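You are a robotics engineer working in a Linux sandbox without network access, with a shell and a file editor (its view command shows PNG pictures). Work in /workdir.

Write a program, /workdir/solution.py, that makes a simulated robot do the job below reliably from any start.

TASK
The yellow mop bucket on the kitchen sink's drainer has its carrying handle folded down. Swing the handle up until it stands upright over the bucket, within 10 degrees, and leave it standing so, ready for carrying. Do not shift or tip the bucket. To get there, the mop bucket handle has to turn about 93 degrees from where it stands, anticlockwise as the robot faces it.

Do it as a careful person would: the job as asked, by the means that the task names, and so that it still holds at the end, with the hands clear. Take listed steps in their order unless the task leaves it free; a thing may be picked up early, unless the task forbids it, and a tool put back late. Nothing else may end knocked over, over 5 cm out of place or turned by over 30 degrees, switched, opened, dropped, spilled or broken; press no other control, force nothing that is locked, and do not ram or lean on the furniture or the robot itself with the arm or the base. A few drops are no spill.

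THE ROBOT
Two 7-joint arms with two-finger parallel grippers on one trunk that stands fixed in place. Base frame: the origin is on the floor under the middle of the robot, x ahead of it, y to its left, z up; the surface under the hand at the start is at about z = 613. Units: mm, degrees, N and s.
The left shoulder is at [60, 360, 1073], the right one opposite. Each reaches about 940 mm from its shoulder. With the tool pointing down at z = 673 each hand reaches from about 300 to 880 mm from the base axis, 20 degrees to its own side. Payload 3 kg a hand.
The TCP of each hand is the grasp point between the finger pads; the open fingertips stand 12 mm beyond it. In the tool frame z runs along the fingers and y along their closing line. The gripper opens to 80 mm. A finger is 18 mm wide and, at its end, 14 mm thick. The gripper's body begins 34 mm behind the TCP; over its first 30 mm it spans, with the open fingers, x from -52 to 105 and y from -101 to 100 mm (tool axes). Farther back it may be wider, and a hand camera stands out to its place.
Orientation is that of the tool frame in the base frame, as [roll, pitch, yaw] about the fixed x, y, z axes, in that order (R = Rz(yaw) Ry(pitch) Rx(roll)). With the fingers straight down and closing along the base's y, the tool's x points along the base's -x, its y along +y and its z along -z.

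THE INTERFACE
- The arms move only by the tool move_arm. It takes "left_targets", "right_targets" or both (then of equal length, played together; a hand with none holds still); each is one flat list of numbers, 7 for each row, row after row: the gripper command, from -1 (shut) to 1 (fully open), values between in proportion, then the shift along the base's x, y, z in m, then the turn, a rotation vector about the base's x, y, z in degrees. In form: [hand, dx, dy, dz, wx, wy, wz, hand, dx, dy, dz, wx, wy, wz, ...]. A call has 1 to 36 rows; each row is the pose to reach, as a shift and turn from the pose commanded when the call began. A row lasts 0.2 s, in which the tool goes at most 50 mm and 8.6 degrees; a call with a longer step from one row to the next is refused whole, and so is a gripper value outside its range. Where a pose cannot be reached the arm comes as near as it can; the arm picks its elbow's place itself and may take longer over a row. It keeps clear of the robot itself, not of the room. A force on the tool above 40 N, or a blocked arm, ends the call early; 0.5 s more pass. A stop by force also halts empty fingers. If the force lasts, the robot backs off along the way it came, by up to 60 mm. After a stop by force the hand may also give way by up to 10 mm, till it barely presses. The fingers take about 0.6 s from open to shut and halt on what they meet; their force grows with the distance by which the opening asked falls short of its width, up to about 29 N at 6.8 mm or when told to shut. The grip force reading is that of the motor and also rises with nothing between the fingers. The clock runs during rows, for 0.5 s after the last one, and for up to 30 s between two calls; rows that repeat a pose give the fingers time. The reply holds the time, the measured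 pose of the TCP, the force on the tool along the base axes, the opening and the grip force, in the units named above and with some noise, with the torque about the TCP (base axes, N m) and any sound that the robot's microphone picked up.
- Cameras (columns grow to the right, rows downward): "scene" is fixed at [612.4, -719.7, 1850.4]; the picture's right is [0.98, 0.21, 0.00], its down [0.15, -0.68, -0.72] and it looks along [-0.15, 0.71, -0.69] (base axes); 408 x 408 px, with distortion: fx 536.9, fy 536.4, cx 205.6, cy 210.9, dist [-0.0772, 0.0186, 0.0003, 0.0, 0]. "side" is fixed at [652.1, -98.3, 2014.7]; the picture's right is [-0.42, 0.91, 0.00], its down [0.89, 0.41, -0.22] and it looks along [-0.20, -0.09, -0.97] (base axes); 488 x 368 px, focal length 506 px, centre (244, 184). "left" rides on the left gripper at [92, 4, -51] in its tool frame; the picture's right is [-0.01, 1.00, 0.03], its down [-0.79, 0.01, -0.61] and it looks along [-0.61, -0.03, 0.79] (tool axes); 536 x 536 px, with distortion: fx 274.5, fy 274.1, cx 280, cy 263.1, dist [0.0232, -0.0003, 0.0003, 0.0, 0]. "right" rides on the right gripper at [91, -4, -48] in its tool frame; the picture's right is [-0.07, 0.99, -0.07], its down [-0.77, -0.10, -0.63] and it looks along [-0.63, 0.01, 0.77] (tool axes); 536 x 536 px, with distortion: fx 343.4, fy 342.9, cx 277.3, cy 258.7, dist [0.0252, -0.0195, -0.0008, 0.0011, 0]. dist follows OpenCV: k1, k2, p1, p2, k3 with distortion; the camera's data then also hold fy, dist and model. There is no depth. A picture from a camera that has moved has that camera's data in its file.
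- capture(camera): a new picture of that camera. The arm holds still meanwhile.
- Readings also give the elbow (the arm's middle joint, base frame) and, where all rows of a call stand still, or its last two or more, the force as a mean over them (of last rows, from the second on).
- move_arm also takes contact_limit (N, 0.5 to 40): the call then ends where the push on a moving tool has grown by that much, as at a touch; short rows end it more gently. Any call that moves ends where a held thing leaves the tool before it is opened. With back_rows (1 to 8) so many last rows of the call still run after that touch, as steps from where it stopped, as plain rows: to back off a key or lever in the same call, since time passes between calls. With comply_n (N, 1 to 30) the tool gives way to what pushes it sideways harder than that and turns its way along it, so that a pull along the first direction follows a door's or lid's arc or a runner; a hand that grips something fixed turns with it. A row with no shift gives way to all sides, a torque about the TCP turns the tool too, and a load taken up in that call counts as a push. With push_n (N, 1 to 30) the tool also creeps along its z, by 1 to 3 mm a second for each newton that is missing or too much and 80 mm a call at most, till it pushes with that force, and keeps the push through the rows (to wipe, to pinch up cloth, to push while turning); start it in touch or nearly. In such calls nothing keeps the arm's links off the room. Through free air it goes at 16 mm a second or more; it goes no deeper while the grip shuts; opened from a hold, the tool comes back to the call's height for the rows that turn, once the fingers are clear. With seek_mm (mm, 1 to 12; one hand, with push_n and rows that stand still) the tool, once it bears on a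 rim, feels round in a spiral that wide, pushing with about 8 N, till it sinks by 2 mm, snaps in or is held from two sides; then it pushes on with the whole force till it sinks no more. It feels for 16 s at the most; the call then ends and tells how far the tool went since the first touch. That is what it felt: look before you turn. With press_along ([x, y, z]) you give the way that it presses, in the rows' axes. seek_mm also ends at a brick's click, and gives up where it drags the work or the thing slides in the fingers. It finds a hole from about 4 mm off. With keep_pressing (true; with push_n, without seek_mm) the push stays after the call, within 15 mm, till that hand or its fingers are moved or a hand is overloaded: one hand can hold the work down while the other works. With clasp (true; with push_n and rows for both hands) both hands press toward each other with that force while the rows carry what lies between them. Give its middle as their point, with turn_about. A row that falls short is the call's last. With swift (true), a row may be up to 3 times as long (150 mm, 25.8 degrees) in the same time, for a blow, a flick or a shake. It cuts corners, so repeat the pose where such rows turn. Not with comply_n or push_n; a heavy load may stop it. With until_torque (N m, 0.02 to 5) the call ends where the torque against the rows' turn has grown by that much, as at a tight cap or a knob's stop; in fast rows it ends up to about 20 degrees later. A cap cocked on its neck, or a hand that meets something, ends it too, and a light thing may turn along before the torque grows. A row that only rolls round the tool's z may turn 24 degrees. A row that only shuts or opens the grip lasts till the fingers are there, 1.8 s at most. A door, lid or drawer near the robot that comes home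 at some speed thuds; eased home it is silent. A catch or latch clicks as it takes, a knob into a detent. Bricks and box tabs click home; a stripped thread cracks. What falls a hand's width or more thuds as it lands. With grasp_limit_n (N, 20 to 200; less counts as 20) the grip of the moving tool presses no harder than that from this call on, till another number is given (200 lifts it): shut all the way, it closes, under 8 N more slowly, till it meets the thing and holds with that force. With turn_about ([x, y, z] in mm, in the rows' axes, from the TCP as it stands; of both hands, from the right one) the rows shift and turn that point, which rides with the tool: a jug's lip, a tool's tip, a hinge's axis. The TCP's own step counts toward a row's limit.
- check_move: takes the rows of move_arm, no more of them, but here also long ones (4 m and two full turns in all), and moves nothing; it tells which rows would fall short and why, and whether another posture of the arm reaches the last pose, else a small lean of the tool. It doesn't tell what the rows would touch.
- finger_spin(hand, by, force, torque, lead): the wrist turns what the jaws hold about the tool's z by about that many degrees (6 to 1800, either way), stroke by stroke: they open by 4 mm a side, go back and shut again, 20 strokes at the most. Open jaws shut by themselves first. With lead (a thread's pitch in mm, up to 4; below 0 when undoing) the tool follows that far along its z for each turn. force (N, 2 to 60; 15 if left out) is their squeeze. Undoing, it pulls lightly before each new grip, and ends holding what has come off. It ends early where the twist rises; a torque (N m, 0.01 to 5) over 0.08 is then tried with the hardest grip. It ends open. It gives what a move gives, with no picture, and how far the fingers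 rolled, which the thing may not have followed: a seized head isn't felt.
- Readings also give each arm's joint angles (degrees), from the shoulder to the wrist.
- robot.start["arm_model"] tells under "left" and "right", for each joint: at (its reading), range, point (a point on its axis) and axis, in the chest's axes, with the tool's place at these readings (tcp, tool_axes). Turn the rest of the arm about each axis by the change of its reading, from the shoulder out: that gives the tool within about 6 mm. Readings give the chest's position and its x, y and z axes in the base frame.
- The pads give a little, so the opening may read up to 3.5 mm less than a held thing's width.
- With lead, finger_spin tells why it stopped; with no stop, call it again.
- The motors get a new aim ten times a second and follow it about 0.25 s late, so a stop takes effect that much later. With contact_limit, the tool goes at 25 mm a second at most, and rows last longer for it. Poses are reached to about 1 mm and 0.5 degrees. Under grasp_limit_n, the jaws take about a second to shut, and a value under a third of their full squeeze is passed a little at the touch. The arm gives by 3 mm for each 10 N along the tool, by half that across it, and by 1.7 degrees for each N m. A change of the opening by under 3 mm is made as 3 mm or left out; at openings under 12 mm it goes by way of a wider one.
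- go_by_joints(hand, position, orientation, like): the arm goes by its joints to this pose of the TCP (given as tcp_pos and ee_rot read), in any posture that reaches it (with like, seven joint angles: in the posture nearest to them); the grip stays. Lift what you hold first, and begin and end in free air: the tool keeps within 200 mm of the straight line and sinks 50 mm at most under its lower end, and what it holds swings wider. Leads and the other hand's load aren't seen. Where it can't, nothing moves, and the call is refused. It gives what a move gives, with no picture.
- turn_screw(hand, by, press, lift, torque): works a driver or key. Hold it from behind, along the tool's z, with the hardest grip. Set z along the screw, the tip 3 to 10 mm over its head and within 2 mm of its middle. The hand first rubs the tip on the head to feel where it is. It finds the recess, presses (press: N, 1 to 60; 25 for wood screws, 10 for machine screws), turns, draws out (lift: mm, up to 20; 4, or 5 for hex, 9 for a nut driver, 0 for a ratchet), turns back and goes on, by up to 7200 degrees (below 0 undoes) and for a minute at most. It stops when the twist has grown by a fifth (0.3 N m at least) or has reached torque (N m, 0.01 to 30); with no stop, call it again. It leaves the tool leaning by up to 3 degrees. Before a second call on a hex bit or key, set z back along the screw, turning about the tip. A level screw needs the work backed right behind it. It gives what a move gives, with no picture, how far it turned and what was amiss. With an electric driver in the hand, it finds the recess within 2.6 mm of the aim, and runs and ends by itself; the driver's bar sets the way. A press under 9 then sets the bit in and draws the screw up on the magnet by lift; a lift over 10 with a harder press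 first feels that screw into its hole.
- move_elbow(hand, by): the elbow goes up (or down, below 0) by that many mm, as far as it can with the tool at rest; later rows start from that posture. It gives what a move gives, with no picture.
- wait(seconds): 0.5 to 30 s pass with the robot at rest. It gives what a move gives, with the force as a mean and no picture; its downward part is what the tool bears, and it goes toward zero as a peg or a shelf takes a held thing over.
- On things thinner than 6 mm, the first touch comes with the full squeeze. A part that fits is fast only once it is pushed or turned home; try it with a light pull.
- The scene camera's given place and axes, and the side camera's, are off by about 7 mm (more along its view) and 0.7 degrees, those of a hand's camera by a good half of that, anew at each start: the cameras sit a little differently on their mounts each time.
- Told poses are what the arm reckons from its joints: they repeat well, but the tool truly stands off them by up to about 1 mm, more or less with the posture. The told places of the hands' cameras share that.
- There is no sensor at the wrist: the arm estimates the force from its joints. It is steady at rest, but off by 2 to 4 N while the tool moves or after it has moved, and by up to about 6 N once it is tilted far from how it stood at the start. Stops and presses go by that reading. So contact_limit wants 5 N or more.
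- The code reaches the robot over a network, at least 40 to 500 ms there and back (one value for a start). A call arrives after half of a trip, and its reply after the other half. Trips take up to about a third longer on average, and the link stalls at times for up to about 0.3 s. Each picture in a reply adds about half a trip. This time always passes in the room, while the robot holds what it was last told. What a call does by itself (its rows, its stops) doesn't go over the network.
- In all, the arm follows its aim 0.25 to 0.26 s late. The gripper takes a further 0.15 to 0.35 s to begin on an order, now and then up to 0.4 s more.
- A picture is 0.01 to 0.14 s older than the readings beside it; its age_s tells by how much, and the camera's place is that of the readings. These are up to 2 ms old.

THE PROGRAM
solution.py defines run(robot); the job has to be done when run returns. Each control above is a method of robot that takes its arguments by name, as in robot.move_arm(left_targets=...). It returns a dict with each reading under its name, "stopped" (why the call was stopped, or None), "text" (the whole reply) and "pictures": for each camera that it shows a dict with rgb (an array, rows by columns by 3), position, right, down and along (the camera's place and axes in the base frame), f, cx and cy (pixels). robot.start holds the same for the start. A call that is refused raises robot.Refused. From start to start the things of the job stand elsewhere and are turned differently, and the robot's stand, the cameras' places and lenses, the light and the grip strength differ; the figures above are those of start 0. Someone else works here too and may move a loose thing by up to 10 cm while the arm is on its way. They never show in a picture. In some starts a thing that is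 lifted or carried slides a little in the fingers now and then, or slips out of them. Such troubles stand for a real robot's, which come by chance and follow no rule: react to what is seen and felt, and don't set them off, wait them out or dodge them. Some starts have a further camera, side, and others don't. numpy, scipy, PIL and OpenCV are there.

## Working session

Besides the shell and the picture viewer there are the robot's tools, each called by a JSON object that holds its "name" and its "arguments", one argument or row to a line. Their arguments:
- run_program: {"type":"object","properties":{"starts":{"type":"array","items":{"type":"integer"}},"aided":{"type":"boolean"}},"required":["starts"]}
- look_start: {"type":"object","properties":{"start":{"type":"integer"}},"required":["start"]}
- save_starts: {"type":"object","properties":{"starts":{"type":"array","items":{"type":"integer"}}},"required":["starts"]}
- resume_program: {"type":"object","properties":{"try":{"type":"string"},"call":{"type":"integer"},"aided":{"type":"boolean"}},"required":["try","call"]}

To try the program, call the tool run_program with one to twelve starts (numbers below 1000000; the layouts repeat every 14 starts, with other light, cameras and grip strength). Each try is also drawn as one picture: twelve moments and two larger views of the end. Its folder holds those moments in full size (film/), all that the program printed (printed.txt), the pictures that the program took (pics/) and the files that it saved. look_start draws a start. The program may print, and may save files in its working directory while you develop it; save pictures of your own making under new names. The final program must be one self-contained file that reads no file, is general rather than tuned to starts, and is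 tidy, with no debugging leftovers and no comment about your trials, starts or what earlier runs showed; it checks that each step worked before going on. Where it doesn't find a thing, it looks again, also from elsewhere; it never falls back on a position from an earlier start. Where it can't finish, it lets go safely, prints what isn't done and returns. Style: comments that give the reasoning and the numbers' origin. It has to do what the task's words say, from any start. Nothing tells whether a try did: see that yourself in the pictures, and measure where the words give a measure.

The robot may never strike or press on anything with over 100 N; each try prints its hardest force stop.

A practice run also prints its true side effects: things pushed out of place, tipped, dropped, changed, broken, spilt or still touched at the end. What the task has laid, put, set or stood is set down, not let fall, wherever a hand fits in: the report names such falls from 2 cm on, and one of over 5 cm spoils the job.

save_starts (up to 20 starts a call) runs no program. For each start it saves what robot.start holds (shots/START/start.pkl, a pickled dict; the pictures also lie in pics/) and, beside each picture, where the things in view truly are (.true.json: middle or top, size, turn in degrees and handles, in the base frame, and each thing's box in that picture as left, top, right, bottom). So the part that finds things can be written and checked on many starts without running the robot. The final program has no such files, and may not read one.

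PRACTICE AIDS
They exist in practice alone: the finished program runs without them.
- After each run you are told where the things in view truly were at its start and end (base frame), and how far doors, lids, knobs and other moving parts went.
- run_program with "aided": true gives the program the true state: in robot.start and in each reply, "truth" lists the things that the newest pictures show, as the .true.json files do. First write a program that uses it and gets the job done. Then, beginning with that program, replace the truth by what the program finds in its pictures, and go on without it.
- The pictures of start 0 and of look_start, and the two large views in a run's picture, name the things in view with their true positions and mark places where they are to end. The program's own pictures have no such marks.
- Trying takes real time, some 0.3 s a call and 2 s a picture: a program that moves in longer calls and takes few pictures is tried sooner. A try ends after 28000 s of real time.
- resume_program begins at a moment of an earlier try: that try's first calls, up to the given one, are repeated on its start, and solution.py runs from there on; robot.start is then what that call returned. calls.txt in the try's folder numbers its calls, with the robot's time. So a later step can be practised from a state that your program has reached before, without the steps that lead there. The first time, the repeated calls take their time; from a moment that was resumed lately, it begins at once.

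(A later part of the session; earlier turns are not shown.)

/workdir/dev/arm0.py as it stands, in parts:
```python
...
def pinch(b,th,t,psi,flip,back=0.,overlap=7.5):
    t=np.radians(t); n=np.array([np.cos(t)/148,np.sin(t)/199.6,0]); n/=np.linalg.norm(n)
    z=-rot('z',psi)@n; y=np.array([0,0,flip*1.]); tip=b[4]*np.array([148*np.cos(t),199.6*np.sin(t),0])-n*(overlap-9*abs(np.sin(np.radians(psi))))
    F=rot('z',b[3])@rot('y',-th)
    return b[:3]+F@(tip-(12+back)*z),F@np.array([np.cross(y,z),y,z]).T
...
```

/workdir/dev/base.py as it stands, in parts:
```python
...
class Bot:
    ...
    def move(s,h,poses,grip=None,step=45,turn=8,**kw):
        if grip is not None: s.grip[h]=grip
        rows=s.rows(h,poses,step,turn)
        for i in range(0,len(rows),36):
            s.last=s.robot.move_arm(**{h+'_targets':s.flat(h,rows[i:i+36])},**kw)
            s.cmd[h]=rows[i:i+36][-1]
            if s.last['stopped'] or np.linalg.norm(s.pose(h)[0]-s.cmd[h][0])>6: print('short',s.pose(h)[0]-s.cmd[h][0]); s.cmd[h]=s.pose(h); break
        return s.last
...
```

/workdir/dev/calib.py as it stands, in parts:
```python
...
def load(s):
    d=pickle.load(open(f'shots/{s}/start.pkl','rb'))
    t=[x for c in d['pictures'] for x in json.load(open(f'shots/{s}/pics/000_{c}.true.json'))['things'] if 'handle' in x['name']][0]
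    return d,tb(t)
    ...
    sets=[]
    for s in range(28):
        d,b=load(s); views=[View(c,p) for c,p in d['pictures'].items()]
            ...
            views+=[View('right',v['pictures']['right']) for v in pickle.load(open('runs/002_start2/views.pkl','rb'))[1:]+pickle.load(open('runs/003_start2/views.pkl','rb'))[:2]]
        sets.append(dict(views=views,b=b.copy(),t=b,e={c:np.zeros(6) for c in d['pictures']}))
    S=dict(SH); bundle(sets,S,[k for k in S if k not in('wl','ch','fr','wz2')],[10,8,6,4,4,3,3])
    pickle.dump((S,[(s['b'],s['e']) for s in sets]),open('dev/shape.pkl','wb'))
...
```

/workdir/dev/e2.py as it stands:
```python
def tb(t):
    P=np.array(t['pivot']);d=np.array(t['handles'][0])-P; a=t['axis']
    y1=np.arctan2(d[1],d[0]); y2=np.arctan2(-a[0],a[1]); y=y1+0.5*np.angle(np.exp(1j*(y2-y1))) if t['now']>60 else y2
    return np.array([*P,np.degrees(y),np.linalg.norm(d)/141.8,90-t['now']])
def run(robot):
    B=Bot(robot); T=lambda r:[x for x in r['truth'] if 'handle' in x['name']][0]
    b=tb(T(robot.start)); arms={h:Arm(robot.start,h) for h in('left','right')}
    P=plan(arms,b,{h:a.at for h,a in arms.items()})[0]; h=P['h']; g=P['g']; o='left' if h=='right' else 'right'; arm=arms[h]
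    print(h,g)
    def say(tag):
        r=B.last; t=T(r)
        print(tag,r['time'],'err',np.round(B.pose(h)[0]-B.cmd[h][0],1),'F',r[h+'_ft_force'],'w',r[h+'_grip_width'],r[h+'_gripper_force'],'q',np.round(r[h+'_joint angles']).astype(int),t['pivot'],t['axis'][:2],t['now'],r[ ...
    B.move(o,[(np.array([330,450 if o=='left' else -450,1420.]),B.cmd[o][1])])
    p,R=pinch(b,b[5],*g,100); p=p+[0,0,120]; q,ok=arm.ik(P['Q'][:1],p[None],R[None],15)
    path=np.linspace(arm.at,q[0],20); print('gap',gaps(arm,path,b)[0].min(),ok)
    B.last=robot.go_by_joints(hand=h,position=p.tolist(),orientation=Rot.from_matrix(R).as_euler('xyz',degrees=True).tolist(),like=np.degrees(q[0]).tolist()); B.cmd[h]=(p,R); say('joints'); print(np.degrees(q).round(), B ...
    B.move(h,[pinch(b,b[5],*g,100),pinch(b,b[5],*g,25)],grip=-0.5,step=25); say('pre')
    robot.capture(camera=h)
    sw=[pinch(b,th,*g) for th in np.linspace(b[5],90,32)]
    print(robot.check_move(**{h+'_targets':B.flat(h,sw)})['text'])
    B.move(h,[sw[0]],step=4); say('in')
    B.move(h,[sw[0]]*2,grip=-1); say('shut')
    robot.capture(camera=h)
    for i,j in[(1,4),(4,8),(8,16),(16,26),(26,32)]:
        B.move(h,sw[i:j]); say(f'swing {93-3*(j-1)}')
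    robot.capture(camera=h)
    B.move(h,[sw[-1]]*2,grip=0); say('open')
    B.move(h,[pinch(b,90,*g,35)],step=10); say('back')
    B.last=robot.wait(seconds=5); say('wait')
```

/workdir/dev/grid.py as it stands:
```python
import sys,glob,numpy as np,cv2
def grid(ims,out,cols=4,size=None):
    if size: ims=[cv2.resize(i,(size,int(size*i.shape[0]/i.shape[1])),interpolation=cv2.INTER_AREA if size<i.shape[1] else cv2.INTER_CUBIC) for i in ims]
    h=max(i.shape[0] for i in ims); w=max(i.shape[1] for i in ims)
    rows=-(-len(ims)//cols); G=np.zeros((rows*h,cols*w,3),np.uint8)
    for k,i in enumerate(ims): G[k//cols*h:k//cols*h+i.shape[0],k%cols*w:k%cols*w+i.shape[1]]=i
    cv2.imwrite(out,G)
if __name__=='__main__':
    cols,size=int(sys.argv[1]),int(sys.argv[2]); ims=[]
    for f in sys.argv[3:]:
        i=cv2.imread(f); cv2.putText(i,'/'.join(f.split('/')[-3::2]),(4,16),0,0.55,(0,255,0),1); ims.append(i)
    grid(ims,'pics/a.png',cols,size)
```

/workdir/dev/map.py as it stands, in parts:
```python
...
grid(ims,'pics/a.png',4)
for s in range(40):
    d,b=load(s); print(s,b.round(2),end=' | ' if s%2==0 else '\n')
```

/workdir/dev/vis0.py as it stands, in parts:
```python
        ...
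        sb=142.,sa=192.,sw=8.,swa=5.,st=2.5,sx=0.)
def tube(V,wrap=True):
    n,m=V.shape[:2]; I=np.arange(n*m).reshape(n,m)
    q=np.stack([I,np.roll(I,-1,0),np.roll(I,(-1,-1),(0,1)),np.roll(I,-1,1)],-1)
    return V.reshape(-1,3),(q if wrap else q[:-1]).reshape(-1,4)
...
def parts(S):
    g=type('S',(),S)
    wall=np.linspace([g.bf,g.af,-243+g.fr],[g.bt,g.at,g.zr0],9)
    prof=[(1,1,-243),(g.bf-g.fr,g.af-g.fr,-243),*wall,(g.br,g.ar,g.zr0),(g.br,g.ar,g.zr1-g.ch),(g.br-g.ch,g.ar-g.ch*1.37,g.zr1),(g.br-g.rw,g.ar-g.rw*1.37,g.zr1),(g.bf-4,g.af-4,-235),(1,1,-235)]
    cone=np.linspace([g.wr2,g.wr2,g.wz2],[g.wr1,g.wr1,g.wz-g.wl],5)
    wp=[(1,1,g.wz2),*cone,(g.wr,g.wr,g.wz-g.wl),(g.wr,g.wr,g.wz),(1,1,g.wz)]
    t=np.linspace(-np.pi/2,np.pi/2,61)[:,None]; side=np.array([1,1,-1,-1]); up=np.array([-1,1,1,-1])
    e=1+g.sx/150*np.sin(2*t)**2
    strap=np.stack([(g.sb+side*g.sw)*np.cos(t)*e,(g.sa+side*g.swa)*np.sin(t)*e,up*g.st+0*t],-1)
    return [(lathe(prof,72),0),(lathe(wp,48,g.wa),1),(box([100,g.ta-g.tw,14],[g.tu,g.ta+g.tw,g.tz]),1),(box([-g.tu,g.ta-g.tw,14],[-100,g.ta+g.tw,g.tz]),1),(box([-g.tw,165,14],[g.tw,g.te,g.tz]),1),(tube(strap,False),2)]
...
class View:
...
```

{"name": "run_program", "arguments": {
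  "starts": [3,13,2],
  "aided": true
}}

```text
start 3: the program ran to its end; ended at 32 s after 17 calls; force stops 0; side effects: none; picture: runs/005_start3/film.png
truly, at the start (base frame, mm): mop bucket handle middle [635.0, -363.0, 1154.0], turned to 93.0 degrees (shut 93.0, open -93.0)
truly, at the end (base frame, mm): mop bucket handle middle [636.0, -264.0, 1258.0], turned to -0.1 degrees (shut 93.0, open -93.0); mop bucket middle [636.0, -264.0, 1051.0], turned -1.0 degrees
truly, parts that move: mop bucket handle turns from 93 (shut) to -93 (open) degrees: 93 at the start, -0.1 to 93 on the way, -0.1 at the end; kitchen sink hot tap head turns from 0 (shut) to 85 (open) degrees: 0 at the start, 0 to 0 on the way, 0 at the end; kitchen sink cold tap head turns from 0 (shut) to 85 (open) degrees: 0 at the start, 0 to 0 on the way, 0 at the end
right (0, 0, 1)
gap 68.93668521656211 [ True]
joints 6.3 err [ 0.  -0.5 -0.7] F [-0.6, 2.3, 1.9] w 80.0 0.1 q [-38  29   1  78  81 126 -18] [636.0, -264.0, 1159.0] [1.0, -0.01] 93.0  
[[-39.  28.   2.  78.  81. 126. -18.]] time: 6.3 chest axes: [[1.0, -0.0001, -0.0001], [0.0001, 1.0, 0.0], [0.0001, 0.0, 1.0]]
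pre 8.8 err [-0.   0.1  0.6] F [1.5, -0.3, 2.5] w 19.5 0.1 q [-33  26   2  96  75 117 -35] [636.0, -264.0, 1159.0] [1.0, -0.01] 93.0  
every row is in reach
in 11.4 err [-0.3  0.1  0. ] F [0.1, 0.2, 2.0] w 19.5 0.1 q [-31  24   3  99  76 115 -35] [636.0, -264.0, 1159.0] [1.0, -0.01] 93.0  
shut 12.9 err [-0.3 -0.2 -0.1] F [0.0, 0.1, 2.0] w 8.3 29.7 q [-31  24   3  99  76 115 -35] [636.0, -264.0, 1159.0] [1.0, -0.01] 92.7  
swing 84 14.5 err [-0.1 -0.1 -0.8] F [1.1, 3.2, -0.4] w 8.3 29.5 q [-30  20   2  97  71 111 -32] [636.0, -264.0, 1159.0] [1.0, -0.01] 84.1  
swing 72 16.0 err [ 0.3 -0.  -0.4] F [0.9, 2.3, -0.3] w 8.3 30.3 q [-27  15   1  94  63 107 -27] [636.0, -264.0, 1159.0] [1.0, -0.01] 71.9  
swing 48 18.5 err [-0.2  0.2  0.1] F [0.3, -0.8, -2.0] w 8.3 29.5 q [-21   8   3  87  46  99 -15] [636.0, -264.0, 1159.0] [1.0, -0.01] 47.7  
swing 18 21.2 err [ 0.3 -0.3  0. ] F [-0.6, -2.7, -1.7] w 8.3 29.7 q [-10   6   8  76  17  98   2] [636.0, -264.0, 1159.0] [1.0, -0.01] 18.0  
swing 0 23.1 err [ 0.2 -0.4 -0. ] F [0.9, -3.8, 1.0] w 8.3 29.9 q [ -1  11  12  68  -2 102  12] [636.0, -264.0, 1159.0] [1.0, -0.01] 0.0  
open 24.9 err [ 0.2 -0.3  0.1] F [-0.5, -3.0, 0.8] w 40.3 0.1 q [ -1  11  12  68  -2 102  12] [636.0, -264.0, 1159.0] [1.0, -0.01] -0.1  
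back 26.4 err [-0.4 -0.1 -0.6] F [0.2, 0.1, -0.7] w 40.3 0.0 q [  0  15  12  55  -4 110  12] [636.0, -264.0, 1159.0] [1.0, -0.01] -0.1  
wait 32.1 err [-0.4 -0.1 -0.5] F [1.0, -0.2, -0.1] w 40.3 0.1 q [  0  16  12  55  -4 110  12] [636.0, -264.0, 1159.0] [1.0, -0.01] -0.1

start 13: the program ran to its end; ended at 31 s after 17 calls; force stops 0; side effects: none; picture: runs/005_start13/film.png
truly, at the start (base frame, mm): mop bucket handle middle [661.0, -147.0, 1145.0], turned to 93.0 degrees (shut 93.0, open -93.0)
truly, at the end (base frame, mm): mop bucket handle middle [577.0, -186.0, 1243.0], turned to 0.2 degrees (shut 93.0, open -93.0); mop bucket middle [577.0, -186.0, 1048.0], turned 115.0 degrees
truly, parts that move: mop bucket handle turns from 93 (shut) to -93 (open) degrees: 93 at the start, 0.2 to 93 on the way, 0.2 at the end
left (45, 0, -1)
gap 65.08659992925976 [ True]
joints 5.2 err [ 0.2  0.1 -0. ] F [-3.2, 0.1, -2.8] w 79.9 0.0 q [ 14  32 -13  74  92 117 -14] [577.0, -187.0, 1150.0] [-0.42, 0.91] 93.0  
[[ 17.  33. -17.  74.  94. 118. -14.]] time: 5.2 chest axes: [[1.0, 0.0001, 0.0], [-0.0001, 1.0, 0.0], [0.0, 0.0, 1.0]]
pre 7.5 err [-0.3  0.  -0.5] F [-2.0, 0.4, -1.5] w 20.5 0.2 q [ 21  32 -12  88  89 109 -29] [577.0, -187.0, 1150.0] [-0.42, 0.91] 93.0  
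every row is in reach
in 10.0 err [-0.3  0.   0.5] F [-1.0, 0.9, -3.0] w 20.5 0.1 q [ 22  31 -11  90  89 107 -29] [577.0, -187.0, 1150.0] [-0.42, 0.91] 93.0  
shut 11.5 err [-0.3  0.1  0.3] F [-1.0, 0.8, -3.0] w 7.4 29.7 q [ 22  31 -11  90  89 107 -29] [577.0, -187.0, 1150.0] [-0.42, 0.91] 92.7  
swing 84 13.0 err [ 0.4  0.2 -0. ] F [-1.1, 1.2, -4.1] w 7.6 29.7 q [ 24  28 -12  88  84 104 -32] [577.0, -186.0, 1150.0] [-0.42, 0.91] 83.9  
swing 72 14.7 err [0.1 0.5 0.2] F [-1.7, 1.3, -3.2] w 7.6 29.4 q [ 27  24 -14  88  77  98 -35] [577.0, -186.0, 1150.0] [-0.42, 0.91] 71.9  
swing 48 16.9 err [ 0.3  0.5 -0.4] F [-0.8, 0.7, -2.9] w 7.6 29.9 q [ 34  13 -15  91  61  84 -40] [577.0, -186.0, 1150.0] [-0.42, 0.91] 48.2  
swing 18 19.6 err [0.1 0.4 0.4] F [-1.4, 0.7, -3.8] w 7.4 30.1 q [ 42  -1 -10 103  38  59 -41] [577.0, -186.0, 1150.0] [-0.43, 0.9] 18.1  
swing 0 21.5 err [0.1 0.5 0.3] F [-0.3, 0.5, -4.0] w 7.6 29.8 q [ 44  -8  -4 112  20  44 -36] [577.0, -187.0, 1150.0] [-0.43, 0.9] 0.8  
open 23.4 err [0.2 0.4 0. ] F [-0.3, -0.4, 0.1] w 39.6 0.0 q [ 44  -8  -4 112  20  44 -36] [577.0, -186.0, 1150.0] [-0.43, 0.9] 0.2  
back 24.9 err [ 0.2  0.1 -0.1] F [0.4, 0.5, 0.8] w 39.6 0.1 q [ 48 -12  -9 112  18  48 -34] [577.0, -186.0, 1150.0] [-0.43, 0.9] 0.2  
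wait 30.5 err [0.1 0.  0. ] F [0.2, 0.6, 1.0] w 39.6 0.0 q [ 48 -12  -9 112  18  48 -34] [577.0, -186.0, 1150.0] [-0.43, 0.9] 0.2

start 2: the program ran to its end; ended at 32 s after 17 calls; force stops 0; side effects: none; picture: runs/005_start2/film.png
truly, at the start (base frame, mm): mop bucket handle middle [500.0, -152.0, 1136.0], turned to 93.0 degrees (shut 93.0, open -93.0)
truly, at the end (base frame, mm): mop bucket handle middle [590.0, -169.0, 1233.0], turned to -0.7 degrees (shut 93.0, open -93.0); mop bucket middle [589.0, -169.0, 1041.0], turned -101.0 degrees
truly, parts that move: mop bucket handle turns from 93 (shut) to -93 (open) degrees: 93 at the start, -0.7 to 93 on the way, -0.7 at the end
right (-10, 0, -1)
gap 66.3891659464307 [ True]
joints 5.8 err [-0.6  0.1 -0.5] F [0.6, -1.4, 2.1] w 79.9 0.0 q [ 44 -34  25 149 -83  80  28] [590.0, -169.0, 1141.0] [-0.19, -0.98] 93.0  
[[ 45. -34.  25. 149. -83.  80.  28.]] time: 5.8 chest axes: [[1.0, 0.0, 0.0], [0.0, 1.0, 0.0], [0.0, 0.0, 1.0]]
pre 8.3 err [ 0.2 -0.2  0.3] F [-0.7, -1.1, 0.8] w 19.7 0.0 q [ 35 -20  25 153 -96  77  47] [590.0, -169.0, 1141.0] [-0.19, -0.98] 93.0  
every row is in reach
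in 10.8 err [0.5 0.  0.2] F [-2.3, -0.3, 1.6] w 19.7 0.0 q [ 33 -19  22 152 -99  75  48] [590.0, -169.0, 1141.0] [-0.19, -0.98] 93.0  
shut 12.5 err [0.4 0.1 0.6] F [-1.9, -0.4, 4.7] w 7.1 44.9 q [  33  -19   22  152 -100   75   48] [590.0, -169.0, 1141.0] [-0.19, -0.98] 93.0  
swing 84 14.2 err [0.1 0.3 0. ] F [0.6, -0.3, -1.6] w 7.1 44.8 q [ 34 -24  18 150 -92  65  36] [590.0, -169.0, 1141.0] [-0.19, -0.98] 84.3  
swing 72 15.7 err [-0.3 -0.4  0.3] F [-2.5, -1.6, -0.1] w 7.1 45.1 q [ 36 -28  12 146 -79  58  20] [590.0, -169.0, 1141.0] [-0.19, -0.98] 72.2  
swing 48 18.0 err [-0.5  0.8  0. ] F [-4.9, -1.2, 0.1] w 7.1 44.9 q [ 40 -25   2 131 -50  59 -13] [590.0, -168.0, 1141.0] [-0.19, -0.98] 48.3  
swing 18 20.7 err [0.  0.3 0.7] F [-3.4, -0.5, 1.6] w 7.1 45.1 q [ 42  -8  -9  99 -19  81 -44] [589.0, -168.0, 1141.0] [-0.19, -0.98] 17.6  
swing 0 22.6 err [-0.1  0.3  0.2] F [-2.3, 1.7, 1.5] w 7.1 44.8 q [ 36  11 -13  71  -4 102 -57] [589.0, -169.0, 1141.0] [-0.19, -0.98] -0.7  
open 24.3 err [-0.2  0.3  0.2] F [-2.6, 0.8, 1.5] w 40.1 0.1 q [ 36  11 -13  71  -4 102 -57] [589.0, -169.0, 1141.0] [-0.19, -0.98] -0.7  
back 25.8 err [ 0.3  0.2 -0.1] F [-3.8, -0.3, 0.1] w 40.1 0.1 q [ 35  16 -13  59  -3 109 -58] [589.0, -169.0, 1141.0] [-0.19, -0.98] -0.7  
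wait 31.5 err [0.  0.1 0. ] F [-3.7, -0.8, 0.8] w 40.1 0.0 q [ 35  16 -13  59  -3 109 -58] [589.0, -169.0, 1141.0] [-0.19, -0.98] -0.7
```

```bash
cd /workdir && python3 - <<'E'
s=open('dev/e2.py').read()
s=s[:s.index("    robot.capture(camera=h)")].replace("; say('joints'); print(np.degrees(q).round(), B.last['text'].split('\\n')[0],B.last['text'].split('\\n')[-1])","").replace("; say('pre')","")
s+='''    robot.capture(camera=h)
    for ov in (1,2.5,4,5.5,7,8.5,10,11.5,13,15):
        b=tb(T(B.last)); a0=b[5]; log=[ov]
        st=lambda:(B.last[h+'_grip_width'],(np.array(T(B.last)['pivot'])-b[:3]).astype(int).tolist(),T(B.last)['now'])
        B.move(h,[pinch(b,a0,*g,15,ov),pinch(b,a0,*g,0,ov)],step=4,grip=-0.5); log.append(st()[1])
        B.move(h,[pinch(b,a0,*g,0,ov)]*2,grip=-1); log.append(st())
        B.move(h,[pinch(b,a,*g,0,ov) for a in np.linspace(a0,9,6)]); log.append(st())
        B.move(h,[pinch(b,a,*g,0,ov) for a in np.linspace(9,30,8)]); log.append(st())
        B.move(h,[pinch(b,a,*g,0,ov) for a in np.linspace(30,-2.7,12)])
        B.move(h,[pinch(b,-2.7,*g,0,ov)]*2,grip=-0.5); print(*log)
'''
open('dev/e3.py','w').write(s)
E
cat dev/base.py dev/arm0.py dev/e3.py > solution.py
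```

```text
(no output)
```

{"name": "run_program", "arguments": {
  "starts": [11,13,0],
  "aided": true
}}

```text
start 11: the program ran to its end; ended at 129 s after 64 calls; force stops 0; side effects: the hand isn't clear of bucket/bail; picture: runs/006_start11/film.png
truly, at the start (base frame, mm): mop bucket handle middle [675.0, -237.0, 1123.0], turned to 93.0 degrees (shut 93.0, open -93.0)
truly, at the end (base frame, mm): mop bucket handle middle [673.0, -223.0, 1123.0], turned to 93.0 degrees (shut 93.0, open -93.0); mop bucket middle [656.0, -139.0, 1033.0], turned 11.0 degrees; kitchen sink hot tap head middle [984.0, -520.0, 1076.0], turned to 0.0 degrees (shut 0.0, open 85.0); plug middle [988.0, -409.0, 916.0], turned -83.0 degrees
truly, parts that move: mop bucket handle turns from 93 (shut) to -93 (open) degrees: 93 at the start, 59.8 to 93 on the way, 93 at the end; kitchen sink hot tap head turns from 0 (shut) to 85 (open) degrees: 0 at the start, 0 to 0 on the way, 0 at the end
right (0, 0, 1)
gap 105.95595613170623 [ True]
1 [0, 0, 0] (5.9, [0, 0, 0], 93.0) (5.7, [0, 0, 0], 80.9) (5.3, [0, 0, 0], 59.8)
2.5 [0, 0, 0] (7.0, [0, 0, 0], 93.0) (7.0, [0, 0, 0], 80.9) (6.8, [0, 0, 0], 59.8)
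4 [0, 0, 0] (6.8, [0, 0, 0], 93.0) (7.0, [0, 0, 0], 81.1) (7.0, [0, -1, 0], 59.8)
5.5 [0, 0, 0] (7.0, [0, 0, 0], 93.0) (6.8, [0, 0, 0], 80.9) (6.8, [0, 0, 0], 59.9)
7 [0, 0, 0] (6.8, [0, 0, 0], 93.0) (7.0, [0, 0, 0], 80.9) (6.8, [0, 0, 0], 60.0)
8.5 [0, 0, 0] (7.2, [0, 0, 0], 93.0) (7.2, [0, 0, 0], 81.2) (7.2, [0, 0, 0], 60.0)
10 [0, 0, 0] (7.2, [0, 0, 0], 93.0) (7.2, [0, 2, 7], 88.3) (7.6, [-2, 9, 21], 88.1)
11.5 [0, 0, 0] (7.2, [0, 0, 0], 93.0) (7.2, [-1, 2, 6], 87.2) (7.8, [-2, 11, 20], 86.3)
13 [0, 1, 0] (7.2, [0, 2, 0], 93.0) (7.2, [0, 2, 10], 92.1) (7.4, [-2, 11, 22], 91.9)
15 [0, 3, 0] (7.2, [0, 4, 0], 92.9) (7.2, [-1, 6, 10], 92.1) (7.6, [-3, 15, 21], 91.8)

start 13: the program ran to its end; ended at 132 s after 64 calls; force stops 0; side effects: the hand isn't clear of bucket/bail; picture: runs/006_start13/film.png
truly, at the start (base frame, mm): mop bucket handle middle [661.0, -147.0, 1145.0], turned to 93.0 degrees (shut 93.0, open -93.0)
truly, at the end (base frame, mm): mop bucket handle middle [643.0, -150.0, 1145.0], turned to 93.0 degrees (shut 93.0, open -93.0); mop bucket middle [565.0, -203.0, 1048.0], turned 124.0 degrees
truly, parts that move: mop bucket handle turns from 93 (shut) to -93 (open) degrees: 93 at the start, 59.7 to 93 on the way, 93 at the end
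left (45, 0, -1)
gap 65.08659992925976 [ True]
1 [0, 0, 0] (0.0, [-2, -3, 0], 93.0) (0.0, [-2, -3, 0], 93.0) (0.0, [-2, -3, 0], 93.0)
2.5 [0, 0, 0] (0.0, [-3, -5, 0], 93.0) (0.0, [-3, -5, 0], 93.0) (0.0, [-3, -5, 0], 93.0)
4 [0, 0, 0] (0.0, [-2, -5, 0], 93.0) (0.0, [-2, -5, 0], 93.0) (0.0, [-2, -5, 0], 93.0)
5.5 [0, 0, 0] (7.4, [0, 0, 0], 92.8) (7.4, [0, 0, 0], 80.9) (7.6, [0, 0, 0], 60.1)
7 [0, 0, 0] (7.4, [0, 0, 0], 93.0) (7.4, [0, 0, 0], 80.8) (7.4, [0, 1, 0], 59.8)
8.5 [0, 0, 0] (7.6, [0, 0, 0], 92.7) (7.6, [0, 1, 0], 81.2) (7.6, [0, 1, 0], 59.7)
10 [0, 0, 0] (7.7, [0, 0, 0], 92.7) (7.7, [0, 0, 0], 80.9) (7.7, [0, 1, 0], 59.9)
11.5 [0, 0, 0] (7.7, [0, 0, 0], 92.9) (7.7, [0, 0, 0], 81.1) (7.7, [0, 0, 0], 60.0)
13 [0, 0, 0] (7.7, [0, 0, 0], 92.9) (8.1, [-5, 1, 8], 89.7) (8.6, [1, 2, 0], 63.6)
15 [0, 0, 0] (7.7, [-1, -2, 0], 92.8) (8.1, [-6, -2, 7], 89.9) (9.2, [-37, -8, 21], 89.8)

start 0: the program ran to its end; ended at 123 s after 64 calls; force stops 0; side effects: bucket was pushed out of place; the hand isn't clear of bucket/bail; picture: runs/006_start0/film.png
truly, at the start (base frame, mm): mop bucket handle middle [610.0, -228.0, 1115.0], turned to 93.0 degrees (shut 93.0, open -93.0)
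truly, at the end (base frame, mm): mop bucket handle middle [644.0, -165.0, 1115.0], turned to 93.0 degrees (shut 93.0, open -93.0); mop bucket middle [668.0, -83.0, 1026.0], turned -17.0 degrees
truly, parts that move: mop bucket handle turns from 93 (shut) to -93 (open) degrees: 93 at the start, 59 to 93 on the way, 93 at the end
left (-30, 0, 1)
gap 91.55708759901454 [ True]
short [ -1.15863946  -1.49497084 -12.02685007]
1 [0, 0, 0] (4.8, [0, 0, 0], 92.9) (0.0, [3, 1, 0], 93.0) (0.0, [3, 1, 0], 93.0)
short [ -3.38499419  -4.23735511 -10.45246186]
2.5 [0, 0, 0] (6.2, [0, 0, 0], 92.7) (4.8, [1, 0, 0], 80.8) (0.0, [6, 2, 0], 93.0)
4 [0, 0, 0] (6.8, [0, 0, 0], 92.8) (6.8, [-1, 0, 0], 80.8) (6.8, [-1, 0, 0], 59.0)
5.5 [0, 0, 0] (6.8, [0, 0, 0], 92.7) (6.8, [0, 0, 0], 80.8) (6.8, [0, 0, 0], 59.4)
7 [0, 0, 0] (6.8, [0, 0, 0], 92.8) (6.8, [0, 0, 0], 80.8) (6.8, [0, 0, 0], 59.5)
8.5 [0, 0, 0] (7.0, [0, 0, 0], 92.7) (7.0, [0, 1, 7], 88.7) (7.5, [5, 24, 20], 88.2)
10 [0, 0, 0] (7.0, [0, 0, 0], 92.8) (7.3, [1, 3, 9], 91.7) (7.7, [2, 28, 21], 91.6)
11.5 [0, 0, 0] (7.0, [0, 0, 0], 92.9) (7.3, [0, 3, 10], 92.6) (7.7, [0, 30, 21], 92.4)
13 [2, 0, 0] (7.0, [2, 1, 0], 92.8) (7.3, [2, 4, 9], 91.8) (7.7, [-2, 30, 21], 91.6)
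15 [3, 3, 0] (7.0, [4, 3, 0], 92.8) (7.3, [3, 5, 9], 91.7) (7.7, [-2, 32, 21], 91.6)
```

```bash
cd /workdir && python3 - <<'E'
s=open('dev/vis0.py').read()
s=s.replace("side=np.array([1,1,-1,-1]); up=np.array([-1,1,1,-1])","c=g.sc/10; side=np.array([1,c,-c,-1,-c,c]); up=np.array([0,1,1,0,-1,-1])")
s=s.replace("def tube(","SH.update({'bf': 113.6, 'af': 153.7, 'bt': 129.7, 'at': 175.4, 'br': 137.4, 'ar': 185.3, 'zr0': 13., 'zr1': 21.8, 'rw': 6.4, 'ch': 1.5, 'fr': 4.0, 'wa': 64.2, 'wr': 110.4, 'wz': 45.1, 'wl': 4.0, 'wr1': 102.6, 'wr2': 63.3, 'wz2': -85.0, 'ta': 64.0, 'tw': 24.3, 'tu': 128.1, 'tz': 42.2, 'te': 185.2, 'sb': 139.9, 'sa': 191.4, 'sw': 9., 'swa': 9., 'st': 3.3, 'sx': 0,'sc':6.})\ndef tube(")
open('dev/vis0.py','w').write(s)
s=open('dev/calib.py').read()
s=s.replace("range(28)","range(40)").replace("not in('wl','ch','fr','wz2')],[10,8,6,4,4,3,3]","not in('wz2',)],[10,8,6,4,4,3,3,3,3,3]")
s=s.replace("        sets.append(","""        if s in(2,3,13):
            f=sorted(glob.glob(f'runs/005_start{s}/pics/*.json'))[4]; c=json.load(open(f)); c['rgb']=cv2.imread(f[:-4]+'png')[:,:,::-1].copy(); n=f.split('_')[-1][:-5]
            views.append(View(n,c,[v.white for v in views if v.name==n][0]))
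        sets.append(""")
open('dev/calib.py','w').write(s)
E
python3 dev/calib.py | tail -6; python3 dev/grid.py 3 480 $(ls runs/005_start3/pics/*.png | tail -3) $(ls runs/005_start13/pics/*.png | tail -3)
```

```text
3 18694 0.19 -0.007
{'bf': 113.7, 'af': 153.9, 'bt': 130.0, 'at': 175.6, 'br': 137.7, 'ar': 185.6, 'zr0': 14.4, 'zr1': 22.5, 'rw': 5.5, 'ch': 3.8, 'fr': 3.2, 'wa': 64.2, 'wr': 110.7, 'wz': 43.9, 'wl': 2.9, 'wr1': 102.7, 'wr2': 63.8, 'wz2': -85.0, 'ta': 64.1, 'tw': 24.2, 'tu': 128.6, 'tz': 41.7, 'te': 185.8, 'sb': 140.4, 'sa': 192.0, 'sw': 9.4, 'swa': 9.5, 'st': 4.0, 'sx': -0.2, 'sc': 3.9}
left [-0.08  1.26  0.32 -0.07 -0.01 -0.09] [1.78 2.56 3.46 0.22 0.19 0.17]
right [ 0.26  0.32 -0.51 -0.06  0.07 -0.01] [2.01 2.   4.13 0.22 0.18 0.18]
scene [-0.48 -1.11  1.66 -0.01 -0.09  0.  ] [3.02 2.06 7.59 0.28 0.38 0.34]
side [0.52 0.11 0.84 0.03 0.   0.03] [1.51 1.74 4.47 0.2  0.22 0.17]
```

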